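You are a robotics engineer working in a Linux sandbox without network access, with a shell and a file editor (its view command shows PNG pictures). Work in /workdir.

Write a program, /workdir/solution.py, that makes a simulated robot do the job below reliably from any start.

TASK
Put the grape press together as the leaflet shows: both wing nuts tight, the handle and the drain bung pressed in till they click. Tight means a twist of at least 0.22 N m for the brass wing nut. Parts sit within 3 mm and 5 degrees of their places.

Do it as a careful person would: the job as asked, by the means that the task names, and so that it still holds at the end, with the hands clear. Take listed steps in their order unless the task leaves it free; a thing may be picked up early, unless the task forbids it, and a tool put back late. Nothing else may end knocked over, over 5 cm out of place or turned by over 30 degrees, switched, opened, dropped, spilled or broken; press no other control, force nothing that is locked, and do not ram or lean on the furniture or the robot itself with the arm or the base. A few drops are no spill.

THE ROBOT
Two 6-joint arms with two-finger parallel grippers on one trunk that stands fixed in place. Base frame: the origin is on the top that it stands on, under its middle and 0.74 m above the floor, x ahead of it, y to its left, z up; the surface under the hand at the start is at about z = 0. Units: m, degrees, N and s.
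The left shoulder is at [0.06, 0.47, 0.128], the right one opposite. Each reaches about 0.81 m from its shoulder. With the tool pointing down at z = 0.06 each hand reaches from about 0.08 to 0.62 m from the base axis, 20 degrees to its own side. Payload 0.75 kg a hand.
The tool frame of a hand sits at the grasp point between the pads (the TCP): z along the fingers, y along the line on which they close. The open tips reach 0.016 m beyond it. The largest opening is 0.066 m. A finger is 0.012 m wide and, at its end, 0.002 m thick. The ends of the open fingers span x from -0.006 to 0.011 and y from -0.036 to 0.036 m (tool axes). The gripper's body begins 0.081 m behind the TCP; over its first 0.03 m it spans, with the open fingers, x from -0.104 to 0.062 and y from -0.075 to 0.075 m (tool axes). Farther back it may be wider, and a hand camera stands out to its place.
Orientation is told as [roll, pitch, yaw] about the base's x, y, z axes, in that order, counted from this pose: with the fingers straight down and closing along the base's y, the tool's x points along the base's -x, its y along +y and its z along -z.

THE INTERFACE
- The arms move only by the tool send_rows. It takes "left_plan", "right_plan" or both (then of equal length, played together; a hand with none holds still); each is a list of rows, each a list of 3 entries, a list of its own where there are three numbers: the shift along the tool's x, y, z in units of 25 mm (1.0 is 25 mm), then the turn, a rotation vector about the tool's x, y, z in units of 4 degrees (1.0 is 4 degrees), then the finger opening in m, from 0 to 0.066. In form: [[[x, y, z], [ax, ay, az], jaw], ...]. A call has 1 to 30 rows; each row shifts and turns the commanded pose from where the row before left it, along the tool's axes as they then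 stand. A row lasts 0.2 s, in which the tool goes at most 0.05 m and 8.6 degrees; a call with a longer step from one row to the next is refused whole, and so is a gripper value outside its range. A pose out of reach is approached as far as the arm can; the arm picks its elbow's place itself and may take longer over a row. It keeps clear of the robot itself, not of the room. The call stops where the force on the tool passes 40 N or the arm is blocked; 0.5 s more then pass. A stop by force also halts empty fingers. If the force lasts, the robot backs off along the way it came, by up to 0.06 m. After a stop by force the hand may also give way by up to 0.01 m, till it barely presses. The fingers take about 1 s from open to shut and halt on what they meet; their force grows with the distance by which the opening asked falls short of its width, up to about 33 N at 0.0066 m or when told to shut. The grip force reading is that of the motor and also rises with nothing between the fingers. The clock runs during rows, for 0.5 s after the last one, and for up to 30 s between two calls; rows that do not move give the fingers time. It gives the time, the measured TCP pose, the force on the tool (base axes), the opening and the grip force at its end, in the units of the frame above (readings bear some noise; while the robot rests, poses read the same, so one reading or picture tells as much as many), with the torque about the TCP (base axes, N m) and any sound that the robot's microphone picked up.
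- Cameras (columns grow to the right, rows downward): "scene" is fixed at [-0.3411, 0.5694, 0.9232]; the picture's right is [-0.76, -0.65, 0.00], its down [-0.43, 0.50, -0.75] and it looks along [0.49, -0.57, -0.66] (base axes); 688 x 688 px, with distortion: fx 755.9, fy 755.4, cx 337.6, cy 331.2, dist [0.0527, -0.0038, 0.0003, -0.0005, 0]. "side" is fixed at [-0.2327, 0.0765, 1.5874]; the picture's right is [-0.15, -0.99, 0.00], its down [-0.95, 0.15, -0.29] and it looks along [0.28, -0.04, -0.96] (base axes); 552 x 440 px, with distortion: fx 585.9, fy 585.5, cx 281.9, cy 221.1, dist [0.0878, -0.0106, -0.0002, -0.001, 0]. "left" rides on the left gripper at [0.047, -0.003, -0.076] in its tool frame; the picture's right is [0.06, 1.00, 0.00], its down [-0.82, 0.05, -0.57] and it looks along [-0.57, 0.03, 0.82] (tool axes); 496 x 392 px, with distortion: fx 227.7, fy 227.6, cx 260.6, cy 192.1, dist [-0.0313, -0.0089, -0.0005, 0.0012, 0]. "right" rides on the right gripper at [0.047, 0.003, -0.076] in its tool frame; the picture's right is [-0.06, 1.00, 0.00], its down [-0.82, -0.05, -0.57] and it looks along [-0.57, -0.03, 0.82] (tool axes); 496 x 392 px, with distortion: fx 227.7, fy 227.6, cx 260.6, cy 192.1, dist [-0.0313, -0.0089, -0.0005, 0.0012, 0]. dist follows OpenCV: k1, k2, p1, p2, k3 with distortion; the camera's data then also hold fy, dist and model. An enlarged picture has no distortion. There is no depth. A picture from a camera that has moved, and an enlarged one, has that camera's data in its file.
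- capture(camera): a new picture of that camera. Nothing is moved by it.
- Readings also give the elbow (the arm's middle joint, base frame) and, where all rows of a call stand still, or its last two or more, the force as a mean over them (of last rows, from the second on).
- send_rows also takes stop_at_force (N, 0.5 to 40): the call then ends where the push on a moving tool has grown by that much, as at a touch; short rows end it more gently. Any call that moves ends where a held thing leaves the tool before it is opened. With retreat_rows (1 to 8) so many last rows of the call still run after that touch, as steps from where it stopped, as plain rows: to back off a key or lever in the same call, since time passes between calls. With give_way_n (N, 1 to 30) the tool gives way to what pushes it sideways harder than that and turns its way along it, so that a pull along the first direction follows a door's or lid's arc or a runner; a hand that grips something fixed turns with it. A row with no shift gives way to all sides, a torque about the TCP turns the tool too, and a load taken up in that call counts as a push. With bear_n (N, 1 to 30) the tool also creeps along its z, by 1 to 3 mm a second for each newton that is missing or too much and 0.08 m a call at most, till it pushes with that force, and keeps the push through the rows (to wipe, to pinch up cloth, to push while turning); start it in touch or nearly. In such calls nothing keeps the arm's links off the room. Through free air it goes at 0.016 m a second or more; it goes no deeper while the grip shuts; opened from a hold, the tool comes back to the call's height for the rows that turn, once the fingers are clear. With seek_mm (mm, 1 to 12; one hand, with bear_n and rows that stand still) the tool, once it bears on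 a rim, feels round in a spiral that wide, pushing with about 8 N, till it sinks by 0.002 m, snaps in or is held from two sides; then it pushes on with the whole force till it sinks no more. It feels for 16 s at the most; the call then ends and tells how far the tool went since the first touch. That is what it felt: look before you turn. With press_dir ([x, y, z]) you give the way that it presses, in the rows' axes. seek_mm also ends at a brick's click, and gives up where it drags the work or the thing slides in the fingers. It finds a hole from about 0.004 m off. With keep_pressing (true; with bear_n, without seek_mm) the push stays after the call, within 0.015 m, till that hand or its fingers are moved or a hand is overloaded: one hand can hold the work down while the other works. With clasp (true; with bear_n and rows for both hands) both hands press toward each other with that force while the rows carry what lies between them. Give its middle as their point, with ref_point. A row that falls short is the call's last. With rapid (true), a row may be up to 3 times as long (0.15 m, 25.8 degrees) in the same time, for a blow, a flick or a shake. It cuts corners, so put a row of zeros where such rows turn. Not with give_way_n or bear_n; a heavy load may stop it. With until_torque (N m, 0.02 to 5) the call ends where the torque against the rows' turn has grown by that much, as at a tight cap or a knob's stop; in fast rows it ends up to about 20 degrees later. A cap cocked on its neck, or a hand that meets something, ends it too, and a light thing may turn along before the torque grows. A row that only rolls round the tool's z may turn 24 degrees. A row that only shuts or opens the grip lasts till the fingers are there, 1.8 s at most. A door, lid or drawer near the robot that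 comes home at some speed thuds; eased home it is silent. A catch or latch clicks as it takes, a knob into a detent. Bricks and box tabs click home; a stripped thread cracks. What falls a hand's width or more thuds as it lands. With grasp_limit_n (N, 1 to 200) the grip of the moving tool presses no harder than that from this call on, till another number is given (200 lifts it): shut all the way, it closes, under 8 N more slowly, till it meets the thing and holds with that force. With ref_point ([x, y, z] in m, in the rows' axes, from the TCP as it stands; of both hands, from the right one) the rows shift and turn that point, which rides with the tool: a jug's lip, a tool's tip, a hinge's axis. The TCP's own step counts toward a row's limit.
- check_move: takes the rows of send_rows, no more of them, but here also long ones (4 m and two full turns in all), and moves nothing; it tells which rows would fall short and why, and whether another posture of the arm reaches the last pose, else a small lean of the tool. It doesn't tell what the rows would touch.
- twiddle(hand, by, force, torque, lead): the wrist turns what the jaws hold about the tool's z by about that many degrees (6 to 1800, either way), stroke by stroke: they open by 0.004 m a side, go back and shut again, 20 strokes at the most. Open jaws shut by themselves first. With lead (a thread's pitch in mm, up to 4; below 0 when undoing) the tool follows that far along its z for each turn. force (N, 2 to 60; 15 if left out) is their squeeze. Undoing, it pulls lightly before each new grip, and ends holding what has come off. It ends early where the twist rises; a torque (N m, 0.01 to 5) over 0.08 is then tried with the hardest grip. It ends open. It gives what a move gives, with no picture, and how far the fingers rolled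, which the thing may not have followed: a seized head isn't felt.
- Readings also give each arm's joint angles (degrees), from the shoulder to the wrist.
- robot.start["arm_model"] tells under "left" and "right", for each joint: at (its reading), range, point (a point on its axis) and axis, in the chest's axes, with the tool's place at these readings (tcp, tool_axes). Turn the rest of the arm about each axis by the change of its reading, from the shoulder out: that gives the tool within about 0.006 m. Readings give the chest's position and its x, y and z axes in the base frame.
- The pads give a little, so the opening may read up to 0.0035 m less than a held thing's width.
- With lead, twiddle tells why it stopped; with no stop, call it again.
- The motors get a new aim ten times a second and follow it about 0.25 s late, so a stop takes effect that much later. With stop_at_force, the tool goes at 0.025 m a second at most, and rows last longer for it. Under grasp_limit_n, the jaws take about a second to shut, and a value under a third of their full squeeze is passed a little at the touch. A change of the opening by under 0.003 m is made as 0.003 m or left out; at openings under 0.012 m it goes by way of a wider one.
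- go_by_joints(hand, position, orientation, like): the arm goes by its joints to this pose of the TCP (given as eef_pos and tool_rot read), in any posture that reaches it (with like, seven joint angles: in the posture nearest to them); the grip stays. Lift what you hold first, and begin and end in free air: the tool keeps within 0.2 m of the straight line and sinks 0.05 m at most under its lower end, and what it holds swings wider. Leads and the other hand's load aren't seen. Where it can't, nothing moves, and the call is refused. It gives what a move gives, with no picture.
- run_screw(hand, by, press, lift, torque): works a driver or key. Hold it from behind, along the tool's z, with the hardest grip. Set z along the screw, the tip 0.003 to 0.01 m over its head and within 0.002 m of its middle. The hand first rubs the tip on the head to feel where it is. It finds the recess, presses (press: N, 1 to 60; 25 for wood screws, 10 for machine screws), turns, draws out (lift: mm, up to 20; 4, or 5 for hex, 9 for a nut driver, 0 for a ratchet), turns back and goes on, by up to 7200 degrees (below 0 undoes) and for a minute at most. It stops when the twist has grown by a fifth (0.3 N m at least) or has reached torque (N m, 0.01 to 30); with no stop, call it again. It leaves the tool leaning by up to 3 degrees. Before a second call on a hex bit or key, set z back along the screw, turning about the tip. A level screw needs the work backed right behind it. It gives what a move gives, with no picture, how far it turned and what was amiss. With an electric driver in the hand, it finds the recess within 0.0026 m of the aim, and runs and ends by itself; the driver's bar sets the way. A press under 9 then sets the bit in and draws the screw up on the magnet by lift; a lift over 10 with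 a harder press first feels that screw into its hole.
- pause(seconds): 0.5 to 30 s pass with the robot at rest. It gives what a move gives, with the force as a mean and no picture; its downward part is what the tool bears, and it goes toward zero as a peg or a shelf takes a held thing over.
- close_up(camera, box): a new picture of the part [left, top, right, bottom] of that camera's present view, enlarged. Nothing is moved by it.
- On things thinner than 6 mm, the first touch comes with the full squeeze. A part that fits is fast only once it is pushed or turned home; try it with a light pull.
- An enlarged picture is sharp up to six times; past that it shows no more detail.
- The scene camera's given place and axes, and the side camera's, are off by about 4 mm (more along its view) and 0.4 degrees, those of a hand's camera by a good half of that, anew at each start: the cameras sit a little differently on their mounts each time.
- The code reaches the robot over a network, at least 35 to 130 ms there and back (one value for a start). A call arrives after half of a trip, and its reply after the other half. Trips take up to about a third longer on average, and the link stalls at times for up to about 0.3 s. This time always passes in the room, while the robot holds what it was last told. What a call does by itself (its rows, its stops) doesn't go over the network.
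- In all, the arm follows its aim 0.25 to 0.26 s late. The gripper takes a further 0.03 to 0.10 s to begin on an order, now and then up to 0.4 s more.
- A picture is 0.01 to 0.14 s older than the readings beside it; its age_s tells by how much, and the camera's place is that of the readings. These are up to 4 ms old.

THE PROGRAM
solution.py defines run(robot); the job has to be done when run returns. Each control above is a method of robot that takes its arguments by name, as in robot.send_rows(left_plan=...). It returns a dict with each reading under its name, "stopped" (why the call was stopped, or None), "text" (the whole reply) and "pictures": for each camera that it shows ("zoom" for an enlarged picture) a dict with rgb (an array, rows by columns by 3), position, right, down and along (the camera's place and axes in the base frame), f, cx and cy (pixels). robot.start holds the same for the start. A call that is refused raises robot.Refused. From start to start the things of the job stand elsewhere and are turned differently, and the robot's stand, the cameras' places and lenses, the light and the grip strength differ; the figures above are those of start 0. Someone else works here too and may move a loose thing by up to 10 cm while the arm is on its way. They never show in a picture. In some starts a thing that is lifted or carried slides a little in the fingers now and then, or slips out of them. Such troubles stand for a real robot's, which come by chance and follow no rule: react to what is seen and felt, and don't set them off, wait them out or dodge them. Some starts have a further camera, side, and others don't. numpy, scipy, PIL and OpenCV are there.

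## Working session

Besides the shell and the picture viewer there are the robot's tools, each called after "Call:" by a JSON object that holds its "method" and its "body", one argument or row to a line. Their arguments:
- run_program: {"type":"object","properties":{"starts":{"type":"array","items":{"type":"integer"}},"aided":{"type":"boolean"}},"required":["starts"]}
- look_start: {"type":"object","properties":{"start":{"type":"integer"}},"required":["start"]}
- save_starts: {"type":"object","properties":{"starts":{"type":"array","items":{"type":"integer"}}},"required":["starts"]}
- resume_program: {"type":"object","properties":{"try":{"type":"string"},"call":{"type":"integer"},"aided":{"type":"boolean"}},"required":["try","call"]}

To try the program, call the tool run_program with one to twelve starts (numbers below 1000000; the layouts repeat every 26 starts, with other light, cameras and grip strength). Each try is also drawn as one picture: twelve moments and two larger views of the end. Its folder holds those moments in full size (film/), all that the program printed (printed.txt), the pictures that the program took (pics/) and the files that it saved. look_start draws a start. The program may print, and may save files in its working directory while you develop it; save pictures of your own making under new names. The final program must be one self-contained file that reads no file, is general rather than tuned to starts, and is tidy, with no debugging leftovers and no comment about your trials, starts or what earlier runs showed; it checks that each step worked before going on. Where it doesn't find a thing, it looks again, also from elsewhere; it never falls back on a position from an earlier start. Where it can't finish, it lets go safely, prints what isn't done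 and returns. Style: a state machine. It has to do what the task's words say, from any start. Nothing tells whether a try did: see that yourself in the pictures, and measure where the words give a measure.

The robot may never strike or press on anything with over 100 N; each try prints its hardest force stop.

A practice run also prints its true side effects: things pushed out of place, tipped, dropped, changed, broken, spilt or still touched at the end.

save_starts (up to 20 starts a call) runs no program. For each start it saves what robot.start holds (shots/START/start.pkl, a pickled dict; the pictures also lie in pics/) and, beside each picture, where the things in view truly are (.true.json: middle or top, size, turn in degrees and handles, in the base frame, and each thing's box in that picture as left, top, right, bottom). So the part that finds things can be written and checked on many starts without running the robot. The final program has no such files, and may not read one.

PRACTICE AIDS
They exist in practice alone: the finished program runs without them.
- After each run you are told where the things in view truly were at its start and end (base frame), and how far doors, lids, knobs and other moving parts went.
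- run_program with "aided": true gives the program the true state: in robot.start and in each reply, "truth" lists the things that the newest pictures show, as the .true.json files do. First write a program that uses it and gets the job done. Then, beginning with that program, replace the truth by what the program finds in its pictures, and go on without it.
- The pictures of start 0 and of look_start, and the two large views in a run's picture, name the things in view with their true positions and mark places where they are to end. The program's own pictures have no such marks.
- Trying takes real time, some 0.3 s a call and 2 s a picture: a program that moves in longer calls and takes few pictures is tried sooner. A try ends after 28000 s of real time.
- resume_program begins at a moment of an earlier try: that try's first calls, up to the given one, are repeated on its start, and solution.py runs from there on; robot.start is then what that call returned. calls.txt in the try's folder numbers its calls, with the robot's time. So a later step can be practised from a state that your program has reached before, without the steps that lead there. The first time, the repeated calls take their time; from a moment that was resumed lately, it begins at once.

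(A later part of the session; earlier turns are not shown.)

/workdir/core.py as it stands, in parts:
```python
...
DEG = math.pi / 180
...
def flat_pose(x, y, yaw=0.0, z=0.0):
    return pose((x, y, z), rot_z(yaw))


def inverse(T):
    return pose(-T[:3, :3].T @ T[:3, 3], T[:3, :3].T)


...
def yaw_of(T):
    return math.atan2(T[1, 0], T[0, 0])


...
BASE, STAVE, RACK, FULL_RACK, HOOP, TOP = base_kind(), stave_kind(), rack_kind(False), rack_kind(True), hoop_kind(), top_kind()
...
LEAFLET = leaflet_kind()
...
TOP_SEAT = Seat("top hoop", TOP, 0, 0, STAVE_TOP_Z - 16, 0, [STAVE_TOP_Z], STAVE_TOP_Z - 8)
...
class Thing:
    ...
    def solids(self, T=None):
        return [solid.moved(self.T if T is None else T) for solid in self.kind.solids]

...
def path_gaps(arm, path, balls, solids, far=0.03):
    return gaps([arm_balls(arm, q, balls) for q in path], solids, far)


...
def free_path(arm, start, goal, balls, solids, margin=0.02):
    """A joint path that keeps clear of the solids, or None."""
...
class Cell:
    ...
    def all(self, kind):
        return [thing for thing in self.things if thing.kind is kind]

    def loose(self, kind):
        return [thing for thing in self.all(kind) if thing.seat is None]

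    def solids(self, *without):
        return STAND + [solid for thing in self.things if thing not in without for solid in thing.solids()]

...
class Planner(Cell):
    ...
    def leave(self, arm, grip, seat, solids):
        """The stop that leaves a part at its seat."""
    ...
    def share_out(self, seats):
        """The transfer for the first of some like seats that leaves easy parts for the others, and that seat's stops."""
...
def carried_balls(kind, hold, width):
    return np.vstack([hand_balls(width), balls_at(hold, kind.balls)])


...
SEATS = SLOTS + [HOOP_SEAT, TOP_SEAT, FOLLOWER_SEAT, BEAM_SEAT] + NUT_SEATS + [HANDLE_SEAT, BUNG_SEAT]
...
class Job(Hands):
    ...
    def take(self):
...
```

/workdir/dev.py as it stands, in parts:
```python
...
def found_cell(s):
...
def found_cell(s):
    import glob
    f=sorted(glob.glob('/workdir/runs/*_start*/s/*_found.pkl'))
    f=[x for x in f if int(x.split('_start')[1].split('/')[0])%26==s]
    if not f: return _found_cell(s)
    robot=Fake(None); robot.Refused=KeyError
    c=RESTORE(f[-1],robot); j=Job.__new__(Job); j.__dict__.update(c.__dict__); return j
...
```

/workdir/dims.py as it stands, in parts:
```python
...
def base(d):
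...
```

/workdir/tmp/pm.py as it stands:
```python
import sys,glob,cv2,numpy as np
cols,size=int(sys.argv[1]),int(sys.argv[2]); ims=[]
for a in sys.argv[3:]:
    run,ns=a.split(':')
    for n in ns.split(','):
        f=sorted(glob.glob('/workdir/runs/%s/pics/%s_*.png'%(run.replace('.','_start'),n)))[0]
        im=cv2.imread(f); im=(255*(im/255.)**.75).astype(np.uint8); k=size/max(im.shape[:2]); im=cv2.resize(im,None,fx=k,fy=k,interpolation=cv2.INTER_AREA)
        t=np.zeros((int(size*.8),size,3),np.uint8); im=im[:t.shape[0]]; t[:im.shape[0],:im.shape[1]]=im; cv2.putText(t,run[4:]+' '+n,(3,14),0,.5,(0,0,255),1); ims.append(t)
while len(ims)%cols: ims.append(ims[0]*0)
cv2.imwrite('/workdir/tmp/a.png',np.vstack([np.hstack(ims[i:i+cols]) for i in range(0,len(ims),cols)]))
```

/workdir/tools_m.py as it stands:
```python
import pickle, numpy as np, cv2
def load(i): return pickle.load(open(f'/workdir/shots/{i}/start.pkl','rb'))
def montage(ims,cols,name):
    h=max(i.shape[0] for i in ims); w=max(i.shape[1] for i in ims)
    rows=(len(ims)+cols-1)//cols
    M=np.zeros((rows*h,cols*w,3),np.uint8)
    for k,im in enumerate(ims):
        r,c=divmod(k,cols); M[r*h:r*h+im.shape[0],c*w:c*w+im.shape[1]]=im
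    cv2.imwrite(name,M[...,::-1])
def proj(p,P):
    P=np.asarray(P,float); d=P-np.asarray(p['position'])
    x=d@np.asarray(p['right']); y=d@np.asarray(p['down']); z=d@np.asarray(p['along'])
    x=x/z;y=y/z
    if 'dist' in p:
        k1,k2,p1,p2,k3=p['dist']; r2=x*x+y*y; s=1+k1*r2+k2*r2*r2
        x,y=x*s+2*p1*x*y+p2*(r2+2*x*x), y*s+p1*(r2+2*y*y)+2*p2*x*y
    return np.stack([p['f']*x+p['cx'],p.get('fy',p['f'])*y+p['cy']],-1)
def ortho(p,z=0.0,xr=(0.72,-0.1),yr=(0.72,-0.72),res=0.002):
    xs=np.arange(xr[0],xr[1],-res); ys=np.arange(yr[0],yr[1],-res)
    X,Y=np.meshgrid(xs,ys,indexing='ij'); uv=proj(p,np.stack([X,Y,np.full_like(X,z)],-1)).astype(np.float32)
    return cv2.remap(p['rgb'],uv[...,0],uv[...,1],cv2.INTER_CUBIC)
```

```bash
cd /workdir; cat tmp/p5.py | head -50; ls shots | tr '\n' ' '; grep -n "def solids" -A8 src/*.py | head -40; grep -n "def top_kind" -A22 src/c_parts.py; ./py tmp/pm.py 3 420 061.354:441,443,445,455,457,459,461,463,465,468,471 2>&1 | tail -2; ls runs/061_start354/pics | grep png | tail -14
```

```text
from dev import *
import core,time
c=found_cell(5)
for t in c.things:
    if t.kind is not STAVE: print(t.kind.name, t.centre.round(3), round(yaw_of(t.T)/DEG))
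# fast-forward
for seat in SEATS[:15]:
    th=c.loose(seat.kind)[0]; th.seat=seat; th.T=c.base.T@seat.T; c.finished.append(seat)
beam=c.all(BEAM)[0]
print([(a.hand[0],BEAM.grips.index(g),round(s.cost,1)) for (a,g),s in zip(c.ways(BEAM),c.takes(beam)) if s.cost<NEVER])
for arm in c.arms:
  for g in BEAM.grips:
    for T in BEAM.alike(beam.T):
        for q in arm.postures(T@g.T):
            if q[4]>0: print(arm.hand[0],BEAM.grips.index(g),(q/DEG).round(),'g2 %.1f'%shoulder_torque(q,.3),'strain %.1f'%arm.strain(q,.3))
print('leaves',[(a.hand[0],BEAM.grips.index(g),round(s.cost,1)) for (a,g),s in zip(c.ways(BEAM),c.leaves(BEAM_SEAT,c.solids(beam))) if s.cost<NEVER])
sp=c.spots(beam,0.02)
print(len(sp))
sol=c.solids(beam)
rows=[]
for T,room in sp:
    if abs(T[1,3])<0.13:
        t=c.takes(beam,T,sol); w=c.ways(BEAM)
        l=min((s.cost,BEAM.grips.index(g)) for (a,g),s in zip(w,t) if a.hand=='left'); r=min((s.cost,BEAM.grips.index(g)) for (a,g),s in zip(w,t) if a.hand=='right' and g.fits)
        print(T[:2,3].round(2),round(yaw_of(T)/DEG),'room %.0f'%(room*1e3),'l %.1f/%d r %.1f/%d'%(*l,*r))
0 1 10 11 12 13 14 15 16 17 18 19 2 20 21 22 23 24 25 26 27 28 29 3 30 31 32 33 34 35 36 37 38 39 4 5 6 7 8 9 src/c_parts.py:280:    def solids(self, T=None):
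src/c_parts.py-281-        return [solid.moved(self.T if T is None else T) for solid in self.kind.solids]
--
src/h_cell.py:134:    def solids(self, *without):
src/h_cell.py-135-        return STAND + [solid for thing in self.things if thing not in without for solid in thing.solids()]
src/h_cell.py-136-
src/h_cell.py-137-    def blockers(self, *without):
src/h_cell.py-138-        return [(thing.kind.mesh, thing.T) for thing in self.things if thing not in without]
140:def top_kind():
141-    pieces = [lathe([(69.5, 0), (69.5, 19), (54.6, 19), (54.6, 16), (66, 16), (66, 0)], TIN, 48, closed=True)]
142-    grips = [Grip((62, 0, 18), closing, -Z, tilt, 15, 31, abs(tilt - 10) / 40) for closing in (X, -X) for tilt in (0, 12, 24)]
143-    grips += [Grip((62.7, 0, 18), rot_y(14 * DEG) @ closing, rot_y(14 * DEG) @ -Z, tilt, 16, 31, 1, False)
144-              for closing in (X, -X) for tilt in (0, 12, 24)]
145-    return Kind("top hoop", pieces, [tube(69.5, 0, 19, 66), tube(69.5, 16, 19, 54.6)], 0,
146-                mass=0.12, centre_z=12, grips=grips, presses=presses(19, 62))
147-
148-
149-def follower_kind():
150-    pieces = [lathe([(47.5, 0), (50.5, 3), (50.5, 14)], OAK, 48), lathe([(15, 5), (15, 83.6)], OAK),
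151-              lathe([(11, 80), (11, 84)], STEEL)]
152-    grips = [Grip((0, 0, 73), Y, -Z, tilt, 30, 46, abs(tilt - 8) / 40) for tilt in (-10, 0, 10, 20, 30, 40)]
153-    grips += [Grip((0, 0, 58), Y, -Z, tilt, 30, 46, 1, False) for tilt in (-85, -72, 72, 85)]
154-    return Kind("follower", pieces, [tube(50.5, 0, 14), tube(15, 0, 84)], 0, mass=0.12, centre_z=25, grips=grips,
155-                fallen=[(117, 0)], set_downs=((0, 0), (0, 38), (1, 0)), presses=presses(84))
156-
157-
158-def beam_kind():
159-    pieces = [block(220, 26, BAR_Z, BAR_Z + 16, RED), lathe([(17, 35), (17, 59), (14.5, 62)], RED),
160-              lathe([(7.5, 0), (7.5, SPINDLE_Z)], STEEL, 16), block(10, 10, 60, SQUARE_Z, STEEL)]
161-    pieces += [hole(circle(4.4, BAR_Z + 16, 16) + (side * POST_Y, 0, 0), RED) for side in (1, -1)]
162-    grips = [Grip((0, 0, 50), Y, -Z, tilt, 34, 52, abs(tilt - 10) / 40, False) for tilt in (-10, 0, 10, 20, 30, 40)]
      ~~~~~~~~~~~~~~~~~~~~~~~~~~~~~~~~~~~~~~~~~~~~~~~~~~~~~~~~~~~~~~~~~~~~~~~~~~~~~~~~~^^^
IndexError: list index out of range
421_left.png
426_zoom.png
430_zoom.png
433_zoom.png
436_zoom.png
441_zoom.png
444_zoom.png
459_left.png
461_left.png
463_left.png
465_left.png
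468_scene.png
469_side.png
471_zoom.png
```

```bash
cd /workdir; grep -n "def found_cell" -A22 dev.py; cat > tmp/r354.py <<'E'
from dev import *
import core,time
t0=time.time()
c=found_cell(16)
for t in c.things:
    if t.kind is not STAVE: print(t.kind.name, t.T[:3,3].round(3), round(yaw_of(t.T)/DEG))
for seat in SEATS[:13]:
    th=c.loose(seat.kind)[0]; th.seat=seat; th.T=c.base.T@seat.T; c.finished.append(seat)
top=c.all(TOP)[0]; top.T=flat_pose(0.488,0.022,0)
leaf=c.all(LEAFLET)
plan,leaves=c.share_out([TOP_SEAT])
print(plan.arm.hand,TOP.grips.index(plan.grip),plan.cost,time.time()-t0)
arm=plan.arm; balls=carried_balls(TOP,inverse(plan.grip.T),plan.grip.width)
print('start gap',path_gaps(arm,[plan.take.lifted],balls,c.solids(top)),'goal',path_gaps(arm,[plan.leave.lifted],balls,c.solids(top)))
for l in leaf:
    for s in l.solids(): print('leaflet',path_gaps(arm,[plan.take.at,plan.take.lifted],balls,[s]))
print(free_path(arm,plan.take.lifted,plan.leave.lifted,balls,c.solids(top)) is not None,time.time()-t0)
E
cp tmp/r354.py r354.py; timeout 150 ./py r354.py; rm r354.py; ./py tmp/pm.py 3 460 061.354:441,444,459,463,468,471
```

```text
65:def found_cell(s):
66-    import os
67-    f=f'/workdir/tmp/things_{s}.pkl'
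68-    if not os.path.exists(f):
69-        c=survey_cell(s); c.find_things()
70-        pickle.dump((c.robot.start,[(a.nominal_mount,a.offsets,a.mount_error) for a in c.arms],[([n for n,v in globals().items() if v is t.kind and n.isupper()][0],t.T) for t in c.things]),open(f,'wb'))
71-    st,A,th=pickle.load(open(f,'rb')); c=Job(Fake(st))
72-    for a,v in zip(c.arms,A): a.nominal_mount,a.offsets,a.mount_error=v
73-    c.things=[Thing(globals()[n],T) for n,T in th]; c.base=c.things[0]; c.calibration=Calibration(c.arms,c.base.T)
74-    return c
75-LAY=[2,3,5,6,7,9,12,14,16,19,22,23]
76-def shot(f):
77-    z=np.load(f); d=dict(rgb=cv2.imdecode(z['jpg'],1),f=z['f'][0],fy=z['f'][1],cx=z['c'][0],cy=z['c'][1])
78-    if len(z['dist']): d['dist']=z['dist']
79-    p=Picture(d,z['cam'],z['white']); p.width=float(z['width']); p.tool=z['tool']; return p,z['Ts']
80-def shots(pat):
81-    import glob; return [shot(f) for f in sorted(glob.glob('/workdir/runs/'+pat+'.npz'))]
82-def run_cell(run):
83-    """the state saved after look in a run, with the survey pictures rebuilt from pics/"""
84-    import glob,json,core
85-    from PIL import Image
86-    f=sorted(glob.glob(f'/workdir/runs/{run}/s/*_found.pkl'))[0]; n=int(os.path.basename(f)[:4])
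87-    robot=Fake(None); robot.Refused=KeyError
--
101:def found_cell(s):
102-    import glob
103-    f=sorted(glob.glob('/workdir/runs/*_start*/s/*_found.pkl'))
104-    f=[x for x in f if int(x.split('_start')[1].split('/')[0])%26==s]
105-    if not f: return _found_cell(s)
106-    robot=Fake(None); robot.Refused=KeyError
107-    c=RESTORE(f[-1],robot); j=Job.__new__(Job); j.__dict__.update(c.__dict__); return j
108-def state(run,pat):
109-    import glob
110-    robot=Fake(None); robot.Refused=KeyError
111-    c=RESTORE(sorted(glob.glob(f'/workdir/runs/{run.replace(".","_start")}/s/{pat}*.pkl'))[0],robot); j=Job.__new__(Job); j.__dict__.update(c.__dict__); return j
base [0.29 0.1  0.  ] 0
leaflet [0.55 0.15 0.  ] -2
rack [ 0.23 -0.15 -0.  ] 51
rack [0.19 0.27 0.  ] 74
beam [ 0.47  0.53 -0.  ] 92
follower [ 0.42 -0.21  0.  ] 0
eared hoop [ 0.4   0.25 -0.  ] 106
top hoop [ 0.43 -0.06 -0.  ] -1
cradle [ 0.28  0.48 -0.  ] 0
handle [0.31 0.59 0.01] 26
block [ 0.21 -0.29 -0.  ] -1
wing nut [ 0.49 -0.31  0.  ] 3
wing nut [ 0.26 -0.42 -0.  ] 106
bung [ 0.08 -0.24  0.01] 32
left 2 2.1633460443584345 0.433441162109375
start gap [-0.] goal [0.01]
leaflet [-0.01 -0.  ]
leaflet [-0.01 -0.  ]
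False 2.1441478729248047
```

View /workdir/tmp/a.png

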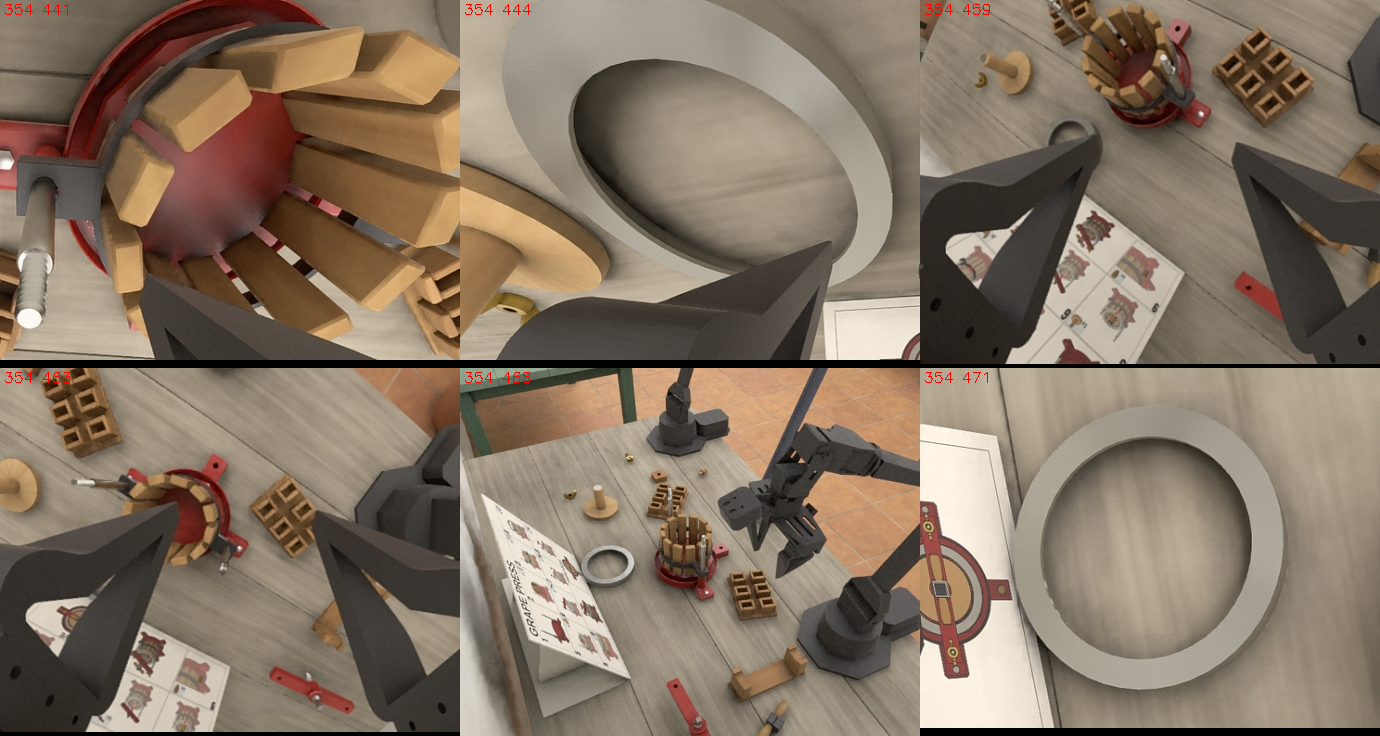

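```bash
cd /workdir; for s in 341 343 345 347 350 352 357 360 362; do python3 - $s <<'E'
import sys,itertools
L=[l.split() for l in open(f'/workdir/runs/061_start{sys.argv[1]}/calls.txt') if l[0].isdigit()][-230:]
print(sys.argv[1],' '.join(str(len(list(g))) if k else '|' for k,g in itertools.groupby(L,lambda l:l[3] in('send_rows','go_by_joints'))).replace(' | ',','))
E
done; cmp solution.py runs/061_start341/solution.py && echo "solution.py is the tested file"; python3 tmp/lint.py; grep -n "open(\|truth\|pickle\|#D" solution.py; sed -n 2302,2330p solution.py; sed -n 2396,2415p solution.py
```

```text
341 5,1,4,1,5,6,6,5,5,5,5,5,5,5,5,5,5,10,3,6,2,9,5,1,2,2,3,3,10,1,6,1,17,5,15,2,1,8,2
343 2,6,6,6,5,5,5,5,5,5,5,5,8,3,2,4,1,6,5,2,9,8,1,3,2,3,3,12,2,6,1,6,6,1,14,5,15,2,2
345 6,3,7,1,4,1,5,8,7,6,6,5,5,5,5,5,5,5,9,3,5,2,8,7,1,3,2,3,3,10,1,6,1,13,5,17,3,2
347 | 6,8,7,6,6,5,5,6,5,5,5,5,5,9,3,5,1,8,9,1,4,2,3,2,11,2,3,1,8,8,1,14,5,16,2,2
350 | 6,5,5,5,5,5,5,5,5,5,8,3,11,1,1,1,2,1,2,7,1,8,5,1,2,1,3,3,12,2,9,1,13,1,13,6,16,3,2
352 6,3,7,1,4,5,6,6,6,6,5,5,5,5,5,5,5,8,3,7,2,8,6,1,4,2,1,3,2,12,2,6,1,13,5,15,4,3
357 1,5,5,5,8,3,7,1,6,7,1,4,2,2,2,3,3,11,2,6,1,1,1,1,1,2,3,1,8,6,1,15,1,13,1,11,4,18,2,2,9,2
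360 5,7,7,7,6,9,17,7,6,5,7,3,4,1,6,7,1,4,2,3,3,11,2,7,1,6,7,1,17,8,17,2,2
362 3,5,5,6,5,5,7,3,7,1,9,9,1,4,1,1,3,2,10,1,12,1,11,1,13,1,13,1,15,1,13,6,15,3,2
solution.py is the tested file
unused local slot base_kind
unused local y nut_kind
unused local barrel handle_kind
unused local marks paced
unused local before send
unused local y0 finger_balls
unused local y1 finger_balls
unused local y seen_from_above
unused local weight seen_from_above
unused local points check
unused local cov check
unused local T find_base
unused local view find_base
unused local worth calibrate
unused local open_hand best_stop
unused local shut_hand best_stop
unused local filled parts_to_come
unused local poses takes
unused local balls room_at
unused local z room_at
unused local takes share_out
unused local solids centre
unused local point way_to_press
unused local leaning over_nut
unused local middle likely_poses
unused top: ['run']
unused methods: []
attrs once: []
long []
['print(f"Setback in {self.state}: {trouble}"[:70])', 'print("Not done:", seat.name)', 'print("Not done: centring the top hoop")']
        path = self.route(arm, stop.lifted)
        path = path[:self.open_view(arm, path) + 1]
        arm.clicked, self.pressings, drifts = False, 0, []
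        for step in SEARCH_STEPS:
            self.travel(arm, path)
            slid = self.has_slid() or seat.kind is NUT and arm.width < 37.5 * MM
            over = arm.posture_near(raised(stop.T, seat.lift) @ inverse(self.hold), stop.lifted)
            if slid or over is None:
                return "replan"
            self.go(arm, over)
            goal = self.see_press(arm, stop.T[:3, 3] if seat.kind in (NUT, BUNG) else None) @ in_base
            goal = pose(goal[:3, 3], stop.T[:3, :3])
            aside = np.r_[step, 0] * MM - 0.8 * np.mean(drifts or [0], 0)
            if (self.plug if seat is BUNG_SEAT else self.lower)(arm, seat, goal, aside):
                return "start_thread" if seat.kind is NUT else "release"
            if seat.kind is STAVE:
                drifts.append((arm.tool @ self.hold - goal)[:3, 3] * (1, 1, 0) - aside)
            self.bring(arm, raised(goal, seat.lift), 0.3, learn=False)
            path = self.route(arm, path[-1])
        self.mishaps += 3
        raise Setback(f"the {seat.name} does not go in")

    def replan(self):
        """Suits the way into the seat to how the part now sits in the fingers."""
        plan = self.plan
        plan.grip = plan.grip.at(inverse(self.hold))
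        stop = self.leave(plan.arm, plan.grip, self.seat, self.solids(self.held))
        if stop.cost > 6 or self.seat.kind is NUT:
            return "set_aside"

    def plug(self, arm, seat, goal, aside):
        """Feels for the spout's top beside the drain, then tries the drain; tells whether the bung sank into it."""
        rim, points = raised(goal, seat.gates[0]), place(self.hold, BUNG.balls[:, :3])

        def touch(T):
            self.bring(arm, raised(T, 5 * MM), 0.25)
            arm.settle(raised(T, 4 * MM) @ inverse(self.hold), points, 0.5 * MM, 4, 0.25)
            self.bring(arm, raised(T, -7 * MM), 0.1, learn=False)
            return (arm.tool @ self.hold - T)[2, 3]
        beside = shifted(rim, self.base.T[:3, :3] @ (-9 * MM, 7 * MM * arm.side, 0))
        top = touch(beside)
        self.bring(arm, raised(beside, 5 * MM), 0.25, learn=False)
        ray = unit(rim[:3, 3] - arm.camera(arm.reading)[:3, 3])
        along_view = ray * (1, 1, 0) * ray[2] / (ray[2] ** 2 + 0.3)
        sank = touch(shifted(rim, aside + (UP + along_view) * top)) < -2.3 * MM
        if sank:
            self.lean_on(arm, 6)
        return sank
```

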